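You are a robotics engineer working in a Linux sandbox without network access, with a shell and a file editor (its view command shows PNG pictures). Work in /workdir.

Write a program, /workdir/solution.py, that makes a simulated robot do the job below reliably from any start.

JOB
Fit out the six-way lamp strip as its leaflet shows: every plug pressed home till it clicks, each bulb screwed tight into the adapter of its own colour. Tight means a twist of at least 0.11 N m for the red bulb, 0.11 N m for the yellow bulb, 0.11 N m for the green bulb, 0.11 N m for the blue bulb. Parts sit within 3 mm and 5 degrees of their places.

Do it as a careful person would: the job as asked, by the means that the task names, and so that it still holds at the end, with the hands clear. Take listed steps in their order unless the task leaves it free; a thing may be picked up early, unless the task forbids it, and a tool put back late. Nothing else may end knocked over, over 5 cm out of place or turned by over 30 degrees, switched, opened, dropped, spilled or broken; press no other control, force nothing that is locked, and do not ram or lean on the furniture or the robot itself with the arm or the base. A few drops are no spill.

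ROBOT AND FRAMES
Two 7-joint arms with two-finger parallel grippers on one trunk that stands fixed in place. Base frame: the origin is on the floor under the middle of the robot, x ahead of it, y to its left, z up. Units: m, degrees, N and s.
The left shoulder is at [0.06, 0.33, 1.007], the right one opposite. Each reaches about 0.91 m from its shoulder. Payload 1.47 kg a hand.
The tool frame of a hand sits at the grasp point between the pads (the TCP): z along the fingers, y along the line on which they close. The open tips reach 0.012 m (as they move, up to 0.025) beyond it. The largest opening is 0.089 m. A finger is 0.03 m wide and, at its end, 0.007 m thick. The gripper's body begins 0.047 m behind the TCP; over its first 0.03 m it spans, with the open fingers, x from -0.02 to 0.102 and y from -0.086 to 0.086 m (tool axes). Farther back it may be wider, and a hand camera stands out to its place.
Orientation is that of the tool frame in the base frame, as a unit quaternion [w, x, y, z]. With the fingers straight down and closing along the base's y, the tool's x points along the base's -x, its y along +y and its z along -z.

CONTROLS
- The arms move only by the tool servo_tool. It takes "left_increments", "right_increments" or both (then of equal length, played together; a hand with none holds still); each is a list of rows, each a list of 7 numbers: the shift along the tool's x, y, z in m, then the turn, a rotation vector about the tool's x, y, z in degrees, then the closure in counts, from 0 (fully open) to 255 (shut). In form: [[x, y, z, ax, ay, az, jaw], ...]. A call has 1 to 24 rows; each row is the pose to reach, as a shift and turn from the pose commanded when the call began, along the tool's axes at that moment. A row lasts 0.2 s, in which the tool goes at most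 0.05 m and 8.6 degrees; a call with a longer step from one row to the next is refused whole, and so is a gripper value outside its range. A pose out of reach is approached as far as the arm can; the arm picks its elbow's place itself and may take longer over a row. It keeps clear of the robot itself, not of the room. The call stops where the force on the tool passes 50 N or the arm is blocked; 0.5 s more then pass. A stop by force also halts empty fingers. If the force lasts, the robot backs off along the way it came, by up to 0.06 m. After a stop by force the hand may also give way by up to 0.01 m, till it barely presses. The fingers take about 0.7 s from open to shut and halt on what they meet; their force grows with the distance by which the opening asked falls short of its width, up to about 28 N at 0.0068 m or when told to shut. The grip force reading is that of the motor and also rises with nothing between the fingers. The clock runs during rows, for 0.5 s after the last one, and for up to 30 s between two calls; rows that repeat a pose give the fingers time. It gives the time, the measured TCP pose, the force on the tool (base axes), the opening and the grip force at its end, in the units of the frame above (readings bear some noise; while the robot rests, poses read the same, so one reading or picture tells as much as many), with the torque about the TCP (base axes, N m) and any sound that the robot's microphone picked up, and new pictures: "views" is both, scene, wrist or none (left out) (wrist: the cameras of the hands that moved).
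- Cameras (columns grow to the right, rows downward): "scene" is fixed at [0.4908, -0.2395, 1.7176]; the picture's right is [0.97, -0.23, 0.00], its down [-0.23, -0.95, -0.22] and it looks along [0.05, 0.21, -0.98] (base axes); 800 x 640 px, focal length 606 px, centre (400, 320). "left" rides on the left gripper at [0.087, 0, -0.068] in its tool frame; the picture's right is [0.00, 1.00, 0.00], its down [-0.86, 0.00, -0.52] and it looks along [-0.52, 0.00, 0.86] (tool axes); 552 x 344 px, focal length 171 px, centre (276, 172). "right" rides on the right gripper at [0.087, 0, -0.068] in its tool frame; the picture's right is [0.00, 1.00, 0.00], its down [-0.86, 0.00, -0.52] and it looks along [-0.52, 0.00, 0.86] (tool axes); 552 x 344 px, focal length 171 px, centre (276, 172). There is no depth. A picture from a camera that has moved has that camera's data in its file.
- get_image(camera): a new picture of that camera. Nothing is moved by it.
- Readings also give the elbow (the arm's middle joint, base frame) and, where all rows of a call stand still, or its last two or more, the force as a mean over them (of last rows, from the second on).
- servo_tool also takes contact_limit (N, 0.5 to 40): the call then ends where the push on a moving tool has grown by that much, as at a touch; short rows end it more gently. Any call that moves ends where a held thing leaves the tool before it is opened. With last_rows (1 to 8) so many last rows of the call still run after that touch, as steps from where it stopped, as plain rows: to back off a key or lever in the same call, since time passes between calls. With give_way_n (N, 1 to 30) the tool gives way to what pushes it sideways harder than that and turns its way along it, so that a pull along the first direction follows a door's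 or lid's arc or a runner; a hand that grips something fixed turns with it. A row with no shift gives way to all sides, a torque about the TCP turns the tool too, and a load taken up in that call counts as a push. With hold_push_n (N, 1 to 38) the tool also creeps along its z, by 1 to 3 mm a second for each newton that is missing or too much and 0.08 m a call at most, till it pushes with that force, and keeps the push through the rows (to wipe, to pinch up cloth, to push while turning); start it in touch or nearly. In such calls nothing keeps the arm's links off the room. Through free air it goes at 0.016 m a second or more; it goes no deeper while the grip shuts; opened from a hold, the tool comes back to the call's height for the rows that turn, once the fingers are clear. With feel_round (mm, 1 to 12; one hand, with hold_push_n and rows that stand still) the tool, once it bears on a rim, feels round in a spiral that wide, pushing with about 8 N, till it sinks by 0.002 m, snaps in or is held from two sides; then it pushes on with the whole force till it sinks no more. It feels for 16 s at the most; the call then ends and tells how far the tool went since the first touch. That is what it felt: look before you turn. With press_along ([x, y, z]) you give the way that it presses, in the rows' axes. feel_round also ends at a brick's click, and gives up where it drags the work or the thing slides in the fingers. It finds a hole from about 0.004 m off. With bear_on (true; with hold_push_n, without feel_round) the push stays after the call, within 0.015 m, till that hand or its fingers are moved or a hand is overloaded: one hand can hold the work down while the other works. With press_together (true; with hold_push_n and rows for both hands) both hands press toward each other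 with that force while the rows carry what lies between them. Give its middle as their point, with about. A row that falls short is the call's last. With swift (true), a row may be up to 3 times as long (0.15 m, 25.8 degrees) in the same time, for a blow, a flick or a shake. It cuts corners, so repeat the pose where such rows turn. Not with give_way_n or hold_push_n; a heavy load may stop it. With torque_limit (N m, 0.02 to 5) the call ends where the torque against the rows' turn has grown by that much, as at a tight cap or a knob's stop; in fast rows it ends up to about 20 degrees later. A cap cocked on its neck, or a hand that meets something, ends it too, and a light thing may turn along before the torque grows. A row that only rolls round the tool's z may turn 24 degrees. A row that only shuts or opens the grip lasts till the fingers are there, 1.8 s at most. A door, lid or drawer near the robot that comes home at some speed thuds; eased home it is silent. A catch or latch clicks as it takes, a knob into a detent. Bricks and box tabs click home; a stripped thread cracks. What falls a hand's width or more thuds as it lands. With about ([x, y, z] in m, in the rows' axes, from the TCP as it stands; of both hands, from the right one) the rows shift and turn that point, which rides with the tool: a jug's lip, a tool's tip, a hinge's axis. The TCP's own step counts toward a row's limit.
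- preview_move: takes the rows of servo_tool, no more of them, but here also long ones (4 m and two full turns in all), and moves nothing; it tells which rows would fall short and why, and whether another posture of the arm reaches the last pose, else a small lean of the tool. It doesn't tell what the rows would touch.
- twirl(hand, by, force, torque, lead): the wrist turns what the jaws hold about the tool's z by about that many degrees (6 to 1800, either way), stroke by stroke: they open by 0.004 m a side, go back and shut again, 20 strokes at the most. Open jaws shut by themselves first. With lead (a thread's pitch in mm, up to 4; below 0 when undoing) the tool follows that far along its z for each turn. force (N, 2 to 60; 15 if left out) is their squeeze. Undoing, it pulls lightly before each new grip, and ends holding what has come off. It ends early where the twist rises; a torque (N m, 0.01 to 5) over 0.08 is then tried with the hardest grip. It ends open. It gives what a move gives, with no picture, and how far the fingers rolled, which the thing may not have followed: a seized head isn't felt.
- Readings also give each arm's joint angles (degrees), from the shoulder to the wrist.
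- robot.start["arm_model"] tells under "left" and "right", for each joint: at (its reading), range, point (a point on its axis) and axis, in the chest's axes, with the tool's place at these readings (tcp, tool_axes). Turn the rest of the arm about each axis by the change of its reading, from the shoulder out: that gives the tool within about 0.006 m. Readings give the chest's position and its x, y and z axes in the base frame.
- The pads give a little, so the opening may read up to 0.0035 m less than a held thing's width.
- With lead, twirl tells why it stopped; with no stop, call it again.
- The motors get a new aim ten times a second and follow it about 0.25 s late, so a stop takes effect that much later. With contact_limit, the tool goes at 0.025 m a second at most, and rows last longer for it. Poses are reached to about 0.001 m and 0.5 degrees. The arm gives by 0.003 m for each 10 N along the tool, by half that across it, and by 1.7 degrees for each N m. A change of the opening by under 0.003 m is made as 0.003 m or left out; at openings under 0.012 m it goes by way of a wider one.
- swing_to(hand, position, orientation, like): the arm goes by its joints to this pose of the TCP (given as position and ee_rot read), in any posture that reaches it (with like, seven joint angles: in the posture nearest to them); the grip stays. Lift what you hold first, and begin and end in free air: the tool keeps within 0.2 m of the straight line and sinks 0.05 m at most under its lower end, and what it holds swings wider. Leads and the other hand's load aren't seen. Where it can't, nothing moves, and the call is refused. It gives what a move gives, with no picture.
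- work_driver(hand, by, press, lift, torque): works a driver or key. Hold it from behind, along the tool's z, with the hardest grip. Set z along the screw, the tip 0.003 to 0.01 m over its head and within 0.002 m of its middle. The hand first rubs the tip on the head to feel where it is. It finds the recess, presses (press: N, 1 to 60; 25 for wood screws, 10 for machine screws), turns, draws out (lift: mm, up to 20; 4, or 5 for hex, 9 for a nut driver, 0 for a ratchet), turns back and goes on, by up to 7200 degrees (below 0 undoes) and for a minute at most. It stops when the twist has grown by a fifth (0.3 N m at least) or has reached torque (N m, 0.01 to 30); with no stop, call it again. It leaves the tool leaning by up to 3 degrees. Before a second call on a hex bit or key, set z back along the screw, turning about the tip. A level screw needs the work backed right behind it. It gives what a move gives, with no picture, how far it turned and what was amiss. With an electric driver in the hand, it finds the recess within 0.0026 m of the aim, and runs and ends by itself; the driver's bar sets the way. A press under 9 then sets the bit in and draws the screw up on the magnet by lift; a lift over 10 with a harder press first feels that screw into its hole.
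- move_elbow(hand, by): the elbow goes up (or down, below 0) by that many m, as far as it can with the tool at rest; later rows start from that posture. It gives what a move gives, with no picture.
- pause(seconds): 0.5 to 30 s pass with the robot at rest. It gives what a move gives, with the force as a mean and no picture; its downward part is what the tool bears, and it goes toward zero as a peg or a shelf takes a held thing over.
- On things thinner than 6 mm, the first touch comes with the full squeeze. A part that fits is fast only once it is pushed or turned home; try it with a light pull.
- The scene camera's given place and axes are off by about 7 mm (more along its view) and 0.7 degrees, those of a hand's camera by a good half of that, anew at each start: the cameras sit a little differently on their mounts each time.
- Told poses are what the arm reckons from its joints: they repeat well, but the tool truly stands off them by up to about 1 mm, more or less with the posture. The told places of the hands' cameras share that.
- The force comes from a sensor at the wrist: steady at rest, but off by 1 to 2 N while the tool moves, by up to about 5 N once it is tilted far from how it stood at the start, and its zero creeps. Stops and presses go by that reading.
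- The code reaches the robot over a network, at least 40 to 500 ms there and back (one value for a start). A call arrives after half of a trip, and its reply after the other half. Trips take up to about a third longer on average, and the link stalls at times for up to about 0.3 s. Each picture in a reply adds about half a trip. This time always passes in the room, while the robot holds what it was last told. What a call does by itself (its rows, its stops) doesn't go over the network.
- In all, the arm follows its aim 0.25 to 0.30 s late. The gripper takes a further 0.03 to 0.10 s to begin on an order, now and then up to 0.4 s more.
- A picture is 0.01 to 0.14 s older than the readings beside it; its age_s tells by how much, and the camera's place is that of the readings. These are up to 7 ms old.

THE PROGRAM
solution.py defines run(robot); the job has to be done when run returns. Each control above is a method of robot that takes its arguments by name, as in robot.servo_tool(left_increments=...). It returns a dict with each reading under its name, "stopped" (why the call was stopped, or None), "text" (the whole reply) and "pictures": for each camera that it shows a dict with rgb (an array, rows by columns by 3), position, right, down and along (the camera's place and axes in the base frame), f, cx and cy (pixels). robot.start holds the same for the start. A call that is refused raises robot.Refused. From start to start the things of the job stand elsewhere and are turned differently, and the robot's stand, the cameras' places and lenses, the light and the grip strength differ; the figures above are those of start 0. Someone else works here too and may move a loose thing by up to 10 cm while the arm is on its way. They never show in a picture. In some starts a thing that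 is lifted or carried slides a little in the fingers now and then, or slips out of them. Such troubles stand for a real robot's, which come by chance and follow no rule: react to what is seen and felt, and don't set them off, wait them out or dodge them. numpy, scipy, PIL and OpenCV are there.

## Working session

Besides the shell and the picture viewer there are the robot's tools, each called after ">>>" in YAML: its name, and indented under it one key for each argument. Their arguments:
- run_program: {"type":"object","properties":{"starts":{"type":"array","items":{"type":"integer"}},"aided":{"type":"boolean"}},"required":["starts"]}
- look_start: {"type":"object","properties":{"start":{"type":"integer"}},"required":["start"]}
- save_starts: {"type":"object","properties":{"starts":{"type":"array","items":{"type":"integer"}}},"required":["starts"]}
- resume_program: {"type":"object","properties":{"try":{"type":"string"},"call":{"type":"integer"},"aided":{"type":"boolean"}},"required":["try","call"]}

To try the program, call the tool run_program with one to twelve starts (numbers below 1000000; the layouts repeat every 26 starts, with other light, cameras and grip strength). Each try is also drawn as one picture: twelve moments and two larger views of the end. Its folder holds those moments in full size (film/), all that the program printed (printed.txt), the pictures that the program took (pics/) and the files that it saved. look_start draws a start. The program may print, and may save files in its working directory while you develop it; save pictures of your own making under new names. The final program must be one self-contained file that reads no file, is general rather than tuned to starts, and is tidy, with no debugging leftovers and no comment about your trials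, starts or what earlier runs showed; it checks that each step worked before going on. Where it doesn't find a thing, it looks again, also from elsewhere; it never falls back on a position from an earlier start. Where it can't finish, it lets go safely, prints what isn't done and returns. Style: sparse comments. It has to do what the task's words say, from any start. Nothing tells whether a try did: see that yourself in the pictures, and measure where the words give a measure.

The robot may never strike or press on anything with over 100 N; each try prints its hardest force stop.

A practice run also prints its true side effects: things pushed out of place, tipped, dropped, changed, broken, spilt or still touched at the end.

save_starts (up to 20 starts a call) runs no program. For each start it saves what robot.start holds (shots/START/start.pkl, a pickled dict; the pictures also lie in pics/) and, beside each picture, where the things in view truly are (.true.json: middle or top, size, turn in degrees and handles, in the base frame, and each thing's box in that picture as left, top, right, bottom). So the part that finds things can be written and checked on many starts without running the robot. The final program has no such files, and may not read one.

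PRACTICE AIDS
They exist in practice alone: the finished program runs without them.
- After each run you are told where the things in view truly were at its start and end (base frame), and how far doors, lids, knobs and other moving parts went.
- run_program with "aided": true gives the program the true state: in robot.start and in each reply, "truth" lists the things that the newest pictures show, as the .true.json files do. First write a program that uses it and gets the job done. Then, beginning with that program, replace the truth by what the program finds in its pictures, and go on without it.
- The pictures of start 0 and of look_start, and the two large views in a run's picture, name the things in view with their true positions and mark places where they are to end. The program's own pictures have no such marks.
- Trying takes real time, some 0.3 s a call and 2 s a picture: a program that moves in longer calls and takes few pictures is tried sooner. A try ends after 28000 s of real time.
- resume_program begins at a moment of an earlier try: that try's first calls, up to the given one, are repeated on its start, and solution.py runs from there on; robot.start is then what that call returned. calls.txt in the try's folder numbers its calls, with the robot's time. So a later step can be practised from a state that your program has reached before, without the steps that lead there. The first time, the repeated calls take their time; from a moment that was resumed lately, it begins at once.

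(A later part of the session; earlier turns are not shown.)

>>> run_program:
  starts: [0]
  aided: true

```text
start 0: the program ran to its end; ended at 23 s after 11 calls; force stops 0; side effects: none; picture: runs/012_start0/film.png
truly, at the start (base frame, m): dome night light middle [0.647, -0.169, 0.753], turned 40.0 degrees; dome night light middle [0.364, 0.224, 0.753], turned -158.0 degrees; red bulb adapter middle [0.521, 0.11, 0.75], turned 142.0 degrees; yellow bulb adapter middle [0.499, 0.032, 0.777], turned -45.0 degrees; green bulb adapter middle [0.682, -0.123, 0.75], turned -34.0 degrees; blue bulb adapter middle [0.555, -0.209, 0.75], turned -49.0 degrees; red bulb middle [0.484, -0.158, 0.749], turned -105.0 degrees; yellow bulb middle [0.478, 0.146, 0.753], turned -142.0 degrees; green bulb middle [0.355, -0.014, 0.749], turned -14.0 degrees; blue bulb middle [0.597, 0.022, 0.749], turned 145.0 degrees; lamp strip leaflet middle [0.71, 0.263, 0.863], turned -45.0 degrees; stand post middle [0.714, -0.219, 0.8], turned -45.0 degrees; stopper rod middle [0.755, -0.178, 0.806], turned -45.0 degrees
truly, at the end (base frame, m): dome night light middle [0.647, -0.169, 0.753], turned 40.0 degrees; dome night light middle [0.364, 0.224, 0.753], turned -158.0 degrees; red bulb adapter middle [0.521, 0.11, 0.75], turned 142.0 degrees; yellow bulb adapter middle [0.499, 0.032, 0.777], turned -45.0 degrees; green bulb adapter middle [0.682, -0.123, 0.75], turned -34.0 degrees; blue bulb adapter middle [0.555, -0.209, 0.75], turned -49.0 degrees; red bulb middle [0.484, -0.158, 0.749], turned -105.0 degrees; yellow bulb middle [0.478, 0.146, 0.753], turned -142.0 degrees; green bulb middle [0.355, -0.014, 0.749], turned -14.0 degrees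; blue bulb middle [0.597, 0.022, 0.749], turned 145.0 degrees; lamp strip leaflet middle [0.71, 0.263, 0.863], turned -45.0 degrees; stopper rod middle [0.755, -0.178, 0.806], turned -45.0 degrees; bean hopper middle [0.806, -0.127, 0.778], turned -45.0 degrees; stand post middle [0.714, -0.219, 0.8], turned -45.0 degrees; spacer sleeve middle [0.728, -0.325, 0.745], turned -45.0 degrees
```

```bash
cd /workdir; cat $(ls -d runs/* | tail -1)/log.txt
```

```text
     1 1.4 l servo 2 [ 444.8  127.  1086.9] g 88.8 F [0.1, 0.0, -0.2] T [0.0, 0.02, 0.0] 
     2 2.8 r servo 2 [ 419.7 -193.4 1086.6] g 88.8 F [0.3, -0.3, 0.3] T [0.04, 0.04, -0.01] 
     3 6.0 l swing 0 [ 117.7  593.1 1097.1] g 88.8 F [0.2, 0.1, 0.0] T [0.0, 0.03, 0.0] [ -49  -36  -20  124   -9   98 -114]
     4 7.5 l swing 0 [  70.9  660.5 1096.8] g 88.8 F [0.0, 0.4, 0.0] T [-0.02, 0.01, -0.01] [ -63  -30  -18  122   -9   87 -111]
     5 11.3 r swing 0 [  71.4 -659.6 1097.1] g 88.8 F [0.0, -0.3, -0.1] T [0.05, -0.01, -0.01] [ -68  -30  -15  122   -7   86 -112]
     7 16.4 l swing 0 [ 434.6  222.1 1096.1] g 88.8 F [0.1, -0.2, 0.1] T [0.02, 0.01, -0.01] [  -6   -6   14  100   11   99 -133]
     8 19.0 l swing 0 [486.3 159.3 915.1] g 88.8 F [-0.1, -0.1, -0.1] T [0.01, -0.02, 0.0] [  -1    7   18  118   13   64 -140]
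     10 21.7 l swing 0 [604.8  40.1 911.3] g 88.8 F [-0.2, -0.1, 0.0] T [0.02, -0.04, 0.01] [   9   31   16   88   11   61 -102]
11 22 gauge left [470.    3.  753.9] -45.02 [ -0.2 180.   25. ] [ 2.2 -0.8 -1.1  2.9  2.3  7.6] [320, 249, 245] 0.7s
11 22   found night light [362.9 224.4 752.8] tilt 88 ERR [-1.1  0.4 -0.2] tilt 90 yaw -158.0 pins 111/-0
11 22   found night light [ 647.4 -170.3  752.1] tilt 86 ERR [ 0.4 -1.3 -0.9] tilt 90 yaw 40.0 pins 40/-0
11 22   found red adapter [521.  109.7 750.4] tilt 90 ERR [-0.  -0.3  0.4] tilt 90 yaw 142.0 pins -40/0
11 22   found yellow adapter [498.   31.3 775.6] tilt 1 ERR [-1.  -0.7 -1.4] tilt 0 yaw -45.0 pins -45/-1
11 22   found green adapter [ 681.4 -123.9  750.3] tilt 90 ERR [-0.6 -0.9  0.3] tilt 90 yaw -34.0 pins 146/-0
11 22   found blue adapter [ 554.8 -210.2  750.2] tilt 89 ERR [-0.2 -1.2  0.2] tilt 90 yaw -49.0 pins -140/-0
11 22   found red bulb [ 483.8 -158.7  749.2] tilt 79 ERR [-0.2 -0.7  0.2] tilt 78 yaw -105.0 pins -150/0
11 22   found yellow bulb [477.7 145.6 752.9] tilt 79 ERR [-0.3 -0.4 -0.1] tilt 77 yaw -142.0 pins 131/0
11 22   found green bulb [353.9 -14.2 749.2] tilt 80 ERR [-1.1 -0.2  0.2] tilt 78 yaw -14.0 pins -147/-0
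11 22   found blue bulb [596.2  20.5 748.6] tilt 79 ERR [-0.8 -1.5 -0.4] tilt 78 yaw 145.0 pins 11/-0
11 22   9.5s
11 22 == checkpoint
```

```bash
cd /workdir && wc -l src/*.py exp/dev.py && cat src/a_geom.py src/b_solids.py
```

```text
   96 src/a_geom.py
  231 src/b_solids.py
  226 src/c_vision.py
  157 src/d_parts.py
  126 src/e_arm.py
   82 src/f_hand.py
  114 src/g_plan.py
  202 src/h_cell.py
  161 src/i_handling.py
   75 src/j_job.py
   85 exp/dev.py
 1555 total
"""Fit out the six-way lamp strip: night lights, adapters, then the bulbs, in the leaflet's order."""
from functools import lru_cache

import cv2
import numpy as np
from scipy.ndimage import map_coordinates
from scipy.spatial.transform import Rotation

MM = 1e-3
EX, EY, EZ = np.eye(3)

# The kit's measures. Rack and strip frames: origin mid top face, x along, y toward the leaflet.
RACK_HALF, RACK_HEIGHT = np.array([204, 67.5]) * MM, 25 * MM
HOLES = np.array([[x, y, 0] for y in (-40, 40) for x in (-86, 86)]) * MM
SLOTS = np.array([[x, y, 0] for y in (-40, 40) for x in (-172, 0, 172)]) * MM
HOLE_RADIUS, SLOT_HALF = 13.55 * MM, np.array([12, 2.6]) * MM
STRIP_HALF, STRIP_HEIGHT = np.array([196, 27]) * MM, 50 * MM
SOCKETS = np.array([[64 * (i - 2.5), 0, 0] for i in range(6)]) * MM
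SOCKET_RADIUS, SOCKET_DEPTH, SOCKET_TURN = 19.2 * MM, 17 * MM, 45.0
PIN_SPREAD, PIN_LENGTH, PIN_HOLE_RADIUS = 9.5 * MM, 19 * MM, 2.45 * MM
BULB_SINK, BULB_SEAT = 23 * MM, 39 * MM
FULL_GAP = 88.8 * MM


def unit(v):
    v = np.asarray(v, float)
    return v / np.maximum(np.linalg.norm(v, axis=-1, keepdims=True), 1e-12)


def dot(a, b):
    return (a * b).sum(-1)


def turn(axis, degrees):
    return Rotation.from_rotvec(np.radians(degrees) * unit(axis)).as_matrix()


def spin(vector):
    return Rotation.from_rotvec(vector).as_matrix()


def heading(degrees):
    a = np.radians(degrees)
    return np.stack([np.cos(a), np.sin(a), 0 * a], -1)


def bearing(v):
    return np.degrees(np.arctan2(v[1], v[0]))


def wrap(degrees, period=360):
    return (degrees + period / 2) % period - period / 2


def angle_between(a, b):
    return np.degrees(np.arccos(np.clip(dot(unit(a), unit(b)), -1, 1)))


class Pose:
    def __init__(self, p, R=np.eye(3)):
        self.p, self.R = np.array(p, float), np.array(R, float)

    def __matmul__(self, other):
        return Pose(self.at(other.p), self.R @ other.R)

    def at(self, points):
        return np.asarray(points) @ self.R.T + self.p

    def local(self, points):
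        return (np.asarray(points) - self.p) @ self.R

    def inverse(self):
        return Pose(-self.p @ self.R, self.R.T)

    def shifted(self, by):
        return Pose(self.p + by, self.R)

    def nudged(self, x):
        return self @ Pose(x[:3], spin(x[3:6]))

    @property
    def z(self):
        return self.R[:, 2]


def level(x, y, z, yaw):
    return Pose([x, y, z], turn(EZ, yaw))


def along(p, axis, side=EX):
    """The pose at p whose z is the axis and whose x is nearest to side."""
    z = unit(axis)
    if abs(unit(side) @ z) > 0.99:
        side = np.cross(z, EY if abs(z[1]) < 0.7 else EX)
    x = unit(side - (side @ z) * z)
    return Pose(p, np.c_[x, np.cross(z, x), z])
# ---------------------------------------------------------------- solids

class Box:
    def __init__(self, frame, low, high):
        low, high = np.minimum(low, high), np.maximum(low, high)
        self.pose, self.half = frame @ Pose((low + high) / 2), (high - low) / 2
        self.centre, self.size = self.pose.p, np.linalg.norm(self.half)
        self.extent = np.abs(self.pose.R) @ self.half

    def distance(self, points):
        d = np.abs(self.pose.local(points)) - self.half
        return np.linalg.norm(np.maximum(d, 0), axis=-1) + np.minimum(d.max(-1), 0)

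    def skin(self, step):
        ticks = [np.linspace(-1, 1, int(np.ceil(2 * h / step)) + 1) for h in self.half]
        grid = np.stack(np.meshgrid(*ticks), -1).reshape(-1, 3)
        return self.pose.at(grid[np.abs(grid).max(1) == 1] * self.half)


class Ball:
    def __init__(self, centre, radius):
        self.centre, self.size, self.extent = centre, radius, np.full(3, radius)

    def distance(self, points):
        return np.linalg.norm(points - self.centre, axis=-1) - self.size


def arc(h, half_height, radius, first, last, steps, paint):
    return [(h + half_height * np.sin(a), radius * np.cos(a), paint)
            for a in np.radians(np.linspace(first, last, steps))]


class Shape:
    """A turned body. Its profile lists (height, radius, paint of the face that follows), in mm."""

    def __init__(self, profile, holds, radius, pins):
        self.corners = np.array([c[:2] for c in profile]) * MM
        self.paints = [c[2] for c in profile[:-1]]
        self.holds, self.radius, self.pins = np.array(holds) * MM, radius * MM, pins
        self.grip = self.holds[0]
        self.top = self.corners[:, 0].max()
        self.foot = -PIN_LENGTH if pins else 0.0
        rings = []
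        for i, (a, b) in enumerate(zip(self.corners, self.corners[1:])):
            dh, dr = unit(b - a)
            for t in np.linspace(0, 1, 1 + int(np.ceil(np.linalg.norm(b - a) / (3 * MM)))):
                rings.append([*(a + t * (b - a)), -dr, dh, i])
        h, r, nh, nr, face = np.array(rings).T
        self.face = face.astype(int)
        self.ring_paint = np.array(self.paints)[self.face]
        self.out = heading(np.arange(48) * 7.5)
        self.points = r[:, None, None] * self.out + h[:, None, None] * EZ
        self.normals = nr[:, None, None] * self.out + nh[:, None, None] * EZ
        self.table = self._distance_table()

    def _distance_table(self):
        h, r = np.mgrid[-60:140:0.5, 0:80:0.5] * MM
        spot = np.stack([h, r], -1)
        pieces = list(zip(self.corners, self.corners[1:]))
        table, crossings = np.full(h.shape, np.inf), np.zeros(h.shape, int)
        for a, b in pieces:
            t = np.clip((spot - a) @ (b - a) / ((b - a) @ (b - a)), 0, 1)
            table = np.minimum(table, np.linalg.norm(spot - a - t[..., None] * (b - a), axis=-1))
            if a[0] != b[0]:
                wall = a[1] + (h - a[0]) * (b[1] - a[1]) / (b[0] - a[0])
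                crossings += ((a[0] > h) != (b[0] > h)) & (wall > r)
        return np.where(crossings % 2, -table, table)

    def distance(self, points):
        h, r = points[..., 2] / MM, np.hypot(points[..., 0], points[..., 1]) / MM
        i, j = np.clip(h, -60, 139), np.minimum(r, 79)
        return self.table[np.rint(2 * i + 120).astype(int), np.rint(2 * j).astype(int)] + np.hypot(h - i, r - j) * MM

    def outline(self, eye):
        """Edges seen from eye (own frame): points, normals of their planes of sight, paints within."""
        P, N, paint = self.points, self.normals, np.repeat(self.ring_paint[:, None], 48, 1)
        facing = dot(N, unit(eye - P))
        found = []
        for shift in ((0, -1), (-1, 0)):
            P2, N2, facing2, paint2 = (np.roll(a, shift, (0, 1)) for a in (P, N, facing, paint))
            rim = (facing * facing2 < 0) & (np.hypot(P[..., 0], P[..., 1]) > 3 * MM)
            if shift[0]:
                joint = (np.diff(self.face, append=self.face[-1]) > 0)[:, None]
                rim &= joint
                seam = joint & (paint != paint2) & (facing > 0.1) & (facing2 > 0.1)
                seam &= (paint == "colour") | (paint2 == "colour")
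                tangent = np.broadcast_to(np.cross(EZ, self.out), P.shape)[seam]
                away = np.where(paint[seam] == "colour", 1, -1)[:, None]
                found.append((P[seam], away * unit(np.cross(eye - P[seam], tangent)),
                              np.full(seam.sum(), "colour")))
            t = (facing[rim] / (facing[rim] - facing2[rim]))[:, None]
            found.append((P[rim] + t * (P2[rim] - P[rim]), unit(N[rim] + t * (N2[rim] - N[rim])),
                          np.where(facing[rim] > 0, paint[rim], paint2[rim])))
        points, normals, paints = (np.concatenate(a) for a in zip(*found))
        keep = np.unique(np.rint(points / (2.5 * MM)), axis=0, return_index=True)[1]
        return points[keep], normals[keep], paints[keep]


SHAPES = {
    "night light": Shape([(0, 0, "pale"), (0, 18, "pale"), (20, 18, "pale"), (20, 23.5, "pale")]
                         + arc(40, 14, 23.5, 0, 90, 8, "colour"), holds=(31, 36), radius=23.5, pins=True),
    "adapter": Shape([(0, 0, "dark"), (0, 18, "dark"), (20, 18, "colour"), (20, 20.5, "colour"),
                      (62, 20.5, "colour"), (62, 14.5, "bore"), (40, 14.5, "bore"), (40, 0, "bore")],
                     holds=(42, 50), radius=20.5, pins=True),
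    "bulb": Shape([(0, 0, "bore"), (0, 6, "bore"), (4.8, 12.3, "pale"), (23, 12.8, "colour"), (36.5, 15.2, "colour")]
                  + arc(53.5, 22.2, 22.2, -42, 90, 13, "colour"), holds=(53.5,), radius=22.5, pins=False),
}


class Part:
    """A part of the kit. Its pose has z from foot to top and, for a plug, x from pin to pin."""

    def __init__(self, kind, colour, pose=None):
        self.kind, self.colour, self.shape, self.pose = kind, colour, SHAPES[kind], pose
        self.name = kind if kind == "night light" else f"{colour} {kind}"
        self.size, self.extent = 0.06, np.full(3, 0.052)
        self.score, self.tries = 0.0, 0

    def moved(self, pose):
        return Part(self.kind, self.colour, pose)

    @property
    def centre(self):
        return self.pose.at(self.shape.grip * EZ)

    @property
    def upright(self):
        return self.pose.z[2] > 0.9

    def distance(self, points):
        return self.shape.distance(self.pose.local(points))

    def pin_boxes(self):
        return [Box(self.pose, np.array([-0.0105, -0.0105, -PIN_LENGTH]), np.array([0.0105, 0.0105, 0]))] * self.shape.pins


def tip_reach(gap):
    return 0.012 - 0.042 + np.sqrt(0.055 ** 2 - (0.0355 - (0.0888 - gap) / 2) ** 2)


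def gripper_boxes(tool, gap):
    g, tip = gap / 2 / MM, tip_reach(gap) / MM
    spans = [((-26, -54, -90), (26, 54, -45)), ((-36, -52, -155), (36, 52, -90)),
             ((-59, -26, -121), (-33, 26, -81)), ((-38, -57, -186), (38, 38, -155)),
             ((36, -6, -130), (72, 6, -92)), ((70, -15, -100), (105, 15, -48))]
    fingers = [((-15.5, g, tip - 45), (15.5, g + 8, tip)), ((-9, g + 8, tip - 45), (9, g + 15.5, tip - 12)),
               ((-11, g, tip - 58), (11, g + 21, tip - 38)), ((-11, g - 8, tip - 68), (11, g + 35, tip - 52)),
               ((-7, 40, -80), (7, 60 + 0.6 * g, tip - 64))]
    spans += [(np.multiply(a, [1, s, 1]), np.multiply(b, [1, s, 1])) for s in (-1, 1) for a, b in fingers]
    return [Box(tool, np.multiply(a, MM), np.multiply(b, MM)) for a, b in spans]


def clearance(points, padding, solids, most):
    """For each row of padded points, the distance to the nearest solid, up to most."""
    flat = points.reshape(-1, 3)
    x, y, z = np.ascontiguousarray(flat.T)
    reach = most + np.max(padding)
    distance, low, high = np.full(len(flat), reach), flat.min(0), flat.max(0)
    for solid in solids:
        a, b = solid.centre - solid.extent - reach, solid.centre + solid.extent + reach
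        if (a < high).all() and (b > low).all():
            near = np.flatnonzero((z < b[2]) & (x > a[0]) & (x < b[0]) & (y > a[1]) & (y < b[1]))
            distance[near] = np.minimum(distance[near], solid.distance(flat[near]))
    return np.minimum((distance.reshape(points.shape[:-1]) - padding).min(-1), most)


def shortfall(room, wanted):
    return np.maximum(1 - room / wanted, 0) ** 2


class Body:
    """Points on a gripper, and on what it holds, in the tool frame."""

    def __init__(self, gap, load=None, fine=False):
        boxes = gripper_boxes(Pose(np.zeros(3)), gap)
        tips = [box.centre[2] > -0.025 for box in boxes]
        skins = [box.skin(0.007 if tip and fine else 0.02) for box, tip in zip(boxes, tips)]
        pads = [0 if tip else 3 * MM for tip in tips]
        if load:
            skins += [load.pose.at(load.shape.points[::2, ::6].reshape(-1, 3)), *(p.skin(0.02) for p in load.pin_boxes())]
        self.points = np.concatenate(skins)
        self.padding = np.concatenate([np.full(len(s), pad) for s, pad in zip(skins, pads + [0, 0])])

    def room(self, p, R, solids, most):
        return clearance(self.points @ np.transpose(R, (0, 2, 1)) + np.asarray(p)[:, None], self.padding, solids, most)


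@lru_cache
def gripper(gap, fine=True):
    return Body(gap, fine=fine)


class Bench:
    """The fixed things, placed by the rack and the strip."""

    def __init__(self, rack, strip):
        self.rack, self.strip = rack, strip

    @property
    def table(self):
        return self.rack.p[2] - RACK_HEIGHT

    def fixtures(self):
        rack, strip = RACK_HALF, STRIP_HALF
        return [Box(self.rack, np.r_[-rack, -RACK_HEIGHT], np.r_[rack, 0]),
                Box(self.strip, np.r_[-strip, -STRIP_HEIGHT], np.r_[strip, 0])]

    def surroundings(self):
        """Table, the strip's board, the leaflets, the wall and the next kit, each with room to spare."""
        table = self.rack @ Pose(-RACK_HEIGHT * EZ)
        spans = [((-700, -500, -300), (900, 600, 0)), ((-226, 134, 0), (226, 226, 6.5)), ((-400, 410, 0), (900, 700, 900)),
                 ((280, -55, 0), (390, 200, 26)), ((298, -15, 0), (365, 105, 138)), ((280, 95, 0), (385, 195, 93)),
                 ((380, -90, 0), (900, 230, 60))]
        leaning = table @ Pose([0, 0.222, 0], turn(EX, -24))
        return ([Box(table, np.multiply(a, MM), np.multiply(b, MM)) for a, b in spans]
                + [Box(leaning, np.array([-0.25, 0, 0]), np.array([0.9, 0.15, 0.3]))])

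    def edges(self):
        """Rims of holes and sockets: points, tangents, the way from dark to bright, and on which fixture."""
        rims = []
        pins = [s + k * PIN_SPREAD * heading(SOCKET_TURN) - SOCKET_DEPTH * EZ for s in SOCKETS for k in (-1, 1)]
        for frame, which, centres, radius, count in ((self.rack, 0, HOLES, HOLE_RADIUS, 20),
                                                     (self.strip, 1, SOCKETS, SOCKET_RADIUS, 24),
                                                     (self.strip, 1, pins, PIN_HOLE_RADIUS, 6)):
            out = heading(np.arange(count) * 360 / count)
            rims += [(frame.at(c + radius * out), out @ frame.R.T, np.full(count, which)) for c in centres]
        out = np.array([EX, -EX] + 3 * [EY] + 3 * [-EY])
        spots = out * np.r_[SLOT_HALF, 0] + np.outer([0, 0, -8, 0, 8, -8, 0, 8], EX) * MM
        rims += [(self.rack.at(c + spots), out @ self.rack.R.T, np.zeros(8, int)) for c in SLOTS]
        points, out, which = (np.concatenate(a) for a in zip(*rims))
        return points, np.cross(EZ, out), out, which
```

```bash
cd /workdir && cat src/e_arm.py src/f_hand.py src/g_plan.py
```

```text
# ---------------------------------------------------------------- arms

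# Balls round the links at zero angles: the joint they follow, ahead of and above the shoulder, radius.
LINK_BALLS = np.array([(0, 0, -0.2, 0.065), (0, 0, -0.1, 0.065), (0, 0, 0, 0.075), (2, 0, 0.1, 0.065),
                       (2, 0, 0.2, 0.06), (3, 0.05, 0.29, 0.075), (4, -0.01, 0.36, 0.055), (4, -0.025, 0.44, 0.05),
                       (5, -0.025, 0.52, 0.055), (5, -0.025, 0.61, 0.07), (6, -0.1, 0.62, 0.05),
                       (6, -0.1, 0.68, 0.047), (7, -0.1, 0.76, 0.06), (7, -0.1, 0.84, 0.055), (7, -0.19, 0.8, 0.035)])
ARM_BALLS = 12


class Chain:
    """The kinematics of one arm, for many postures at once."""

    def __init__(self, start, hand):
        model = start["arm_model"][hand]
        chest = Pose(start["chest position"], np.transpose(start["chest axes"]))
        self.at = np.radians(model["at"])
        self.low, self.high = np.radians(model["range"]).T
        self.pivots, self.axes = chest.at(model["point"]), unit(model["axis"]) @ chest.R.T
        self.end = chest @ Pose(model["tcp"], Rotation.from_matrix(np.transpose(model["tool_axes"])).as_matrix())
        self.crosses = np.cross(np.eye(3), self.axes[:, None])
        self.shoulder, self.random = self.pivots[1], np.random.default_rng(0)
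        self.owners, self.radii = LINK_BALLS[:, 0].astype(int), LINK_BALLS[:, 3]
        R, t = (a[0, self.owners] for a in self.links(np.zeros((1, 7))))
        self.centres = np.einsum("kij,ki->kj", R, self.shoulder + LINK_BALLS[:, 1:3] @ [EX, EZ] - t)

    def links(self, q):
        R, t = np.zeros((len(q), 8, 3, 3)), np.zeros((len(q), 8, 3))
        R[:, 0] = np.eye(3)
        for i, (K, pivot) in enumerate(zip(self.crosses, self.pivots)):
            by = (q[:, i] - self.at[i])[:, None, None]
            R[:, i + 1] = R[:, i] @ (np.eye(3) + np.sin(by) * K + (1 - np.cos(by)) * (K @ K))
            t[:, i + 1] = t[:, i] + (R[:, i] - R[:, i + 1]) @ pivot
        return R, t

    def tool(self, q):
        """Place, axes and Jacobian of the tool. A shift of 0.25 m counts like a turn of one radian."""
        R, t = self.links(q)
        p = R[:, 7] @ self.end.p + t[:, 7]
        axes, pivots = (np.einsum("nkij,kj->nki", R[:, :7], v) for v in (self.axes, self.pivots))
        return p, R[:, 7] @ self.end.R, np.concatenate([4 * np.cross(axes, p[:, None] - pivots - t[:, :7]), axes], 2)

    def balls(self, q):
        R, t = (a[:, self.owners] for a in self.links(q))
        return np.einsum("nkij,kj->nki", R, self.centres) + t

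    def solve(self, p, R, q, rounds=30):
        """Postures near q that reach p and, unless it is None, R; and which of them do."""
        for _ in range(rounds):
            at, axes, J = self.tool(q)
            error = 4 * (p - at)
            if R is not None:
                M = R @ axes.transpose(0, 2, 1)
                sine = (M[:, [2, 0, 1], [1, 2, 0]] - M[:, [1, 2, 0], [2, 0, 1]]) / 2
                angle = np.arctan2(np.linalg.norm(sine, axis=1), (np.trace(M, axis1=1, axis2=2) - 1) / 2)
                error = np.c_[error, unit(sine) * angle[:, None]]
            J = J[..., :error.shape[1]]
            step = (J @ np.linalg.solve(J.transpose(0, 2, 1) @ J + 0.002 * np.eye(J.shape[2]), error[..., None]))[..., 0]
            q = np.clip(q + step / np.maximum(1, np.abs(step).max(1, keepdims=True) / 0.5),
                        self.low + 0.1, self.high - 0.1)
        return q, np.linalg.norm(error, axis=1) < 0.003

    def room(self, q, solids):
        """How far the links stay from the solids, and the hand and wrist from the arm's own root."""
        balls = self.balls(q)
        own = np.linalg.norm(balls[:, 9:, None] - balls[:, None, :5], axis=3) - self.radii[9:, None] - self.radii[:5]
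        return np.minimum(own.min((1, 2)), clearance(balls[:, 3:ARM_BALLS], self.radii[3:ARM_BALLS], solids, 0.03))

    def strain(self, q):
        """A cost for postures near the joints' ends, near a singularity, or with the elbow swung out."""
        slack = np.minimum(q - self.low, self.high - q)
        ease = np.linalg.svd(self.tool(q)[2], compute_uv=False)[:, -1]
        return (12 * (np.maximum(0.5 - slack, 0) ** 2).sum(1) + 60 * np.maximum(0.3 - ease, 0) ** 2
                + 0.4 * q[:, 2] ** 2)

    def postures(self, stations, near, solids, seeds=12):
        """For stations (hover pose, working pose, further poses): postures at the hover pose and their costs."""
        hover, work, *further = ([np.repeat([getattr(pose, k) for pose in poses], seeds, 0) for k in "pR"]
                                 for poses in zip(*stations))
        out = work[0] - self.shoulder
        q = self.random.uniform([-0.5, -0.2, -0.7, 1, -2.6, -1, -2.7], [0.5, 0.8, 0.7, 2.2, 2.6, 1.8, 2.7], (len(out), 7))
        q[:, 0] += np.arctan2(out[:, 1], out[:, 0]) * np.sign(self.axes[0, 2])
        q[1::2, 4] /= 4
        q[::seeds] = near
        q, fine = self.solve(*work, q, 25)
        cost, room = self.strain(q), self.room(q, solids)
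        for p, R in (*further, hover):
            moved, reached = self.solve(p, R, q, 8)
            fine &= reached
            change = np.abs(moved - q).max(1) - np.linalg.norm(R - work[1], axis=(1, 2))
            cost = np.maximum(cost, self.strain(moved) + 3 * np.maximum(change - 0.5, 0))
            room = np.minimum(room, self.room(moved, solids))
        cost = np.where(fine & (room > 0.004), cost + 2 * shortfall(room, 0.025), np.inf)
        return moved.reshape(-1, seeds, 7), cost.reshape(-1, seeds)

    def passable(self, first, last, body, solids, margin, ceiling):
        q = np.linspace(first, last, 3 + int(np.abs(last - first).max() / 0.06))
        p, R, _ = self.tool(q)
        way = unit(p[-1] - p[0])
        stray = np.linalg.norm(np.cross(p - p[0], way), axis=1).max()
        return (stray < (0.15 if np.isinf(ceiling) else 0.05) and p[:, 2].max() < ceiling
                and p[:, 2].min() > p[[0, -1], 2].min() - 0.035 and self.room(q, solids).min() > 0.002
                and body.room(p, R, solids, margin + MM).min() > margin)

    def route(self, first, last, body, solids, keep_low):
        """Postures to swing through from first to last, as few and as low as can be, or None."""
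        p, R, _ = self.tool(np.array([first, last]))
        margin = min(0.012, 0.7 * body.room(p, R, solids, 0.02).min() - 0.1 * MM)
        count = 3 + int(max(np.abs(last - first).max() / 0.45, np.linalg.norm(p[1] - p[0]) / 0.1))
        for rise in (0, 0.03, 0.06, 0.1, 0.16, 0.24):
            line = np.linspace(p[0], p[1], count)
            line[:, 2] = p[:, 2].max() + rise
            ends = self.solve(line[[0, -1]], R, np.array([first, last]), 12)[0]
            path = np.vstack([first, self.solve(line, None, np.linspace(*ends, count), 12)[0], last])
            ceiling, hops = line[0, 2] + 0.04 if keep_low else np.inf, [0]
            while hops[-1] is not None and hops[-1] < len(path) - 1:
                hops.append(next((k for k in range(len(path) - 1, hops[-1], -1)
                                  if self.passable(path[hops[-1]], path[k], body, solids, margin, ceiling)), None))
            if hops[-1] is not None:
                return path[hops[1:]]
        return None


def effort(first, last):
    change = np.abs(last - first)
    return 0.15 * change.max(-1) + 0.05 * change.sum(-1) + 0.25 * change[..., 4]
class Setback(Exception):
    """A step did not work; the job looks again and goes on."""


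class Hand:
    def __init__(self, robot, name, readings):
        self.robot, self.name, self.readings = robot, name, readings
        self.chain = Chain(robot.start, name)
        self.aim, self.jaw = self.pose, self.counts(self.gap)
        self.lens = self.pose.inverse() @ View(robot.start["pictures"][name], name).told
        self.load, self.parked = None, False

    def read(self, what):
        return np.array(self.readings[f"{self.name}_{what}"])

    @property
    def pose(self):
        return Pose(self.read("position"), Rotation.from_quat(np.roll(self.read("ee_rot"), -1)).as_matrix())

    @property
    def q(self):
        return np.radians(self.read("joint angles"))

    @property
    def gap(self):
        return float(self.read("finger_gap"))

    @staticmethod
    def counts(gap):
        return float(np.clip(255 * (1 - gap / FULL_GAP), 0, 255))

    def call(self, control, goal=None, **arguments):
        """Run a control. True if it ran to its end and, given a goal, came there."""
        reply = getattr(self.robot, control)(**arguments)
        self.readings.update(reply)
        arrived = not reply["stopped"] and (goal is None or np.linalg.norm(self.pose.p - goal.p) < 0.005)
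        self.aim = goal if arrived and goal else self.pose
        return arrived

    def follow(self, poses, **options):
        steps = [self.aim.inverse() @ pose for pose in poses]
        rows = [[*s.p, *Rotation.from_matrix(s.R).as_rotvec(degrees=True), self.jaw] for s in steps]
        return self.call("servo_tool", poses[-1], views="none",
                         **{f"{self.name}_increments": np.array(rows).tolist()}, **options)

    def move(self, goal, step=0.03, **options):
        shift, twist = goal.p - self.aim.p, Rotation.from_matrix(goal.R @ self.aim.R.T).as_rotvec()
        count = int(min(24, 1 + max(np.linalg.norm(shift) / step, np.linalg.norm(twist) / 0.13)))
        return self.follow([Pose(self.aim.p + t * shift, spin(t * twist) @ self.aim.R)
                            for t in np.arange(1, count + 1) / count], **options)

    def twist(self, angles, lead=0.0, **options):
        """Turn the load clockwise about its own axis, sinking by lead for each turn."""
        down = -self.load.pose.z
        rows = [[*(down * lead * a / 360), *(down * a), self.jaw] for a in angles]
        return self.call("servo_tool", views="none", about=self.load.centre.tolist(),
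                         **{f"{self.name}_increments": np.array(rows).tolist()}, **options)

    def heard(self, sound):
        return any(line.startswith("heard") and sound in line for line in self.readings["text"].splitlines())

    def rise(self, by):
        return self.move(self.aim.shifted(by * EZ), 0.02)

    def set_gap(self, gap):
        if abs(self.counts(gap) - self.jaw) > 1:
            self.jaw = self.counts(gap)
            self.follow([self.aim])

    def swing(self, q):
        p, R, _ = self.chain.tool(q[None])
        self.parked = False
        try:
            return self.call("swing_to", Pose(p[0], R[0]), hand=self.name, position=p[0].tolist(),
                             orientation=np.roll(Rotation.from_matrix(R[0]).as_quat(), 1).tolist(),
                             like=np.degrees(q).tolist())
        except self.robot.Refused:
            return False

    def look(self, mount):
        picture = self.robot.get_image(camera=self.name)["pictures"][self.name]
        return View(picture, self.name, mount, self.lens.inverse(), self.gap)
# ---------------------------------------------------------------- planning

# A slant is the angle between the fingers and the part's axis; below zero the camera is on the foot's side.
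TOP_SLANTS = (0, 12, -12, 24, -24, 36, -36)
SIDE_SLANTS = (58, 66, 74, 50, 82, -50, -66, -78)
ANY_SLANTS = (90, -90, 78, -78, 102, -102, 66, -66, 114, -114)
APPROACH, LIFT, ENOUGH_ROOM = 0.05, 0.04, 0.006


def about(centre, axis, degrees):
    R = turn(axis, degrees)
    return Pose(centre - R @ centre, R)


def room_at(body, tools, solids, advances):
    p, R = np.array([t.p for t in tools]), np.array([t.R for t in tools])
    return np.min([body.room(p + by * R[:, :, 2], R, solids, ENOUGH_ROOM) for by in advances], 0)


def holds(part, slants):
    """Ways to hold a part: its pose in the tool frame, and a cost."""
    shape, tip = part.shape, tip_reach(2 * part.shape.radius)
    for slant in slants:
        axis = turn(EY, -slant) @ -EZ
        for k, height in enumerate(shape.holds):
            for depth in (0.0105, 0.0065):
                cost = 0.25 * k + 0.4 * (depth < 0.01) + 0.008 * abs(abs(slant) - abs(slants[0]))
                yield along((tip - depth) * EZ - height * axis, axis, EY), cost


def grasps(part, inside, solids):
    """Clear tool poses that give this hold: (cost, tool, opening, roll about the part's axis)."""
    frame = part.pose if part.upright else along(part.pose.p, part.pose.z, np.cross(EZ, part.pose.z))
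    tools = {roll: frame @ level(0, 0, 0, roll) @ inside.inverse() for roll in range(0, 360, 15 if part.upright else 10)}
    tools = {roll: tool for roll, tool in tools.items() if tool.z[2] < -0.6 and abs(tool.R[2, 1]) < 0.66}
    best = {}
    for play in (0.006, 0.004, 0.0025) if tools else ():
        opening = 2 * (part.shape.radius + play)
        growth = tip_reach(2 * part.shape.radius) - tip_reach(opening)
        room = np.minimum(room_at(gripper(opening), tools.values(), solids, (growth, -0.02)), play)
        for (roll, tool), r in zip(tools.items(), room):
            cost = 4 * shortfall(r, ENOUGH_ROOM) + 1.5 * tool.R[2, 1] ** 2
            if r > 0.0005 and cost < best.get(roll, [np.inf])[0]:
                best[roll] = (cost, tool, opening, roll)
    return sorted(best.values(), key=lambda g: g[0])


class Goal:
    """Places for a part. keyed: it fits only as given or half a turn on; sweep: how far it must turn there."""

    def __init__(self, sites, slants, entry, keyed=False, sweep=0):
        self.sites, self.slants, self.entry, self.keyed, self.sweep = sites, slants, entry, keyed, sweep

    def seats(self, part, inside, solids):
        """Clear tool poses that put the part there: (cost, tool, the part's pose, its roll)."""
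        body, seats = gripper(2 * part.shape.radius + 0.007, fine=False), []
        for site in self.sites:
            ways = [(site @ level(0, 0, 0, roll), roll) for roll in range(0, 360, 15)]
            ways = [(pose @ inside.inverse(), pose, roll) for pose, roll in ways]
            if site.z[2] < 0.9:
                ways = [min(ways, key=lambda w: w[0].z[2])]
            room = room_at(body, [w[0] for w in ways], solids, [0])
            room = np.min([np.roll(room, k) for k in range(-(self.sweep // 15), self.sweep // 15 + 1)], 0)
            seats += [(3 * shortfall(r, ENOUGH_ROOM), *way) for r, way in zip(room, ways) if r > 0.0005]
        return seats

    def station(self, tool, site):
        """The hover pose, then the poses that the arm has to reach."""
        return [tool.shifted(self.entry * EZ), tool] + [about(site.p, site.z, k * self.sweep) @ tool
                                                        for k in (-1, 1) if self.sweep]


def within_reach(hand, options, count):
    """The best few options, judged also by how far out the wrist is."""
    spans = [np.linalg.norm(o[1].at(-0.247 * EZ) - hand.chain.shoulder) for o in options]
    ranked = sorted((o[0] + 12 * max(span - 0.62, 0.36 - span, 0) + 0.3 * o[1].z[:2] @ unit(hand.chain.shoulder - o[1].p)[:2], k)
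                    for k, (o, span) in enumerate(zip(options, spans)) if 0.2 < span < 0.725)
    return [options[k] for _, k in ranked[:count]]


class Plan:
    def __init__(self, cost, hand, part, tool, opening, posture, goal):
        self.cost, self.hand, self.part, self.goal = cost, hand, part, goal
        self.tool, self.opening, self.posture = tool, opening, posture


def plan_move(part, goal, hands, solids, luck):
    """The cheapest way to take a part that also lets the same hand put it at the goal, or None."""
    ways = []
    for inside, cost in holds(part, goal.slants):
        picks = grasps(part, inside, solids)
        if picks:
            ways.append((cost + picks[0][0] + luck(), cost, inside, picks))
    best = None
    for least, cost, inside, picks in sorted(ways, key=lambda w: w[0]):
        if best and best.cost < least + 0.8:
            break
        seats = goal.seats(part, inside, solids)
        for hand in hands:
            near_seats, near_picks = within_reach(hand, seats, 16), within_reach(hand, picks, 24 if part.upright else 3)
            if not (near_seats and near_picks):
                continue
            q_pick, pick_cost = hand.chain.postures([(g[1] @ Pose(-APPROACH * EZ), g[1]) for g in near_picks], hand.q, solids)
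            q_seat, seat_cost = hand.chain.postures([goal.station(*s[1:3]) for s in near_seats], hand.q, solids)
            pick_cost += np.array([[g[0] + luck()] for g in near_picks]) + 0.3 * effort(hand.q, q_pick)
            seat_cost += np.array([[s[0]] for s in near_seats])
            carry = np.array([[np.linalg.norm(g[1].p - s[1].p) + (np.inf if goal.keyed and (g[3] - s[3]) % 180 else 0)
                               for s in near_seats] for g in near_picks])
            total = pick_cost + (seat_cost + carry[:, None, :, None] + effort(q_pick[:, :, None, None], q_seat)).min((2, 3))
            i, k = np.unravel_index(total.argmin(), total.shape)
            whole = total[i, k] + least - picks[0][0] + 0.5 * hand.parked
            if whole < (best.cost if best else np.inf):
                best = Plan(whole, hand, part, *near_picks[i][1:3], q_pick[i, k], goal)
    return best
```

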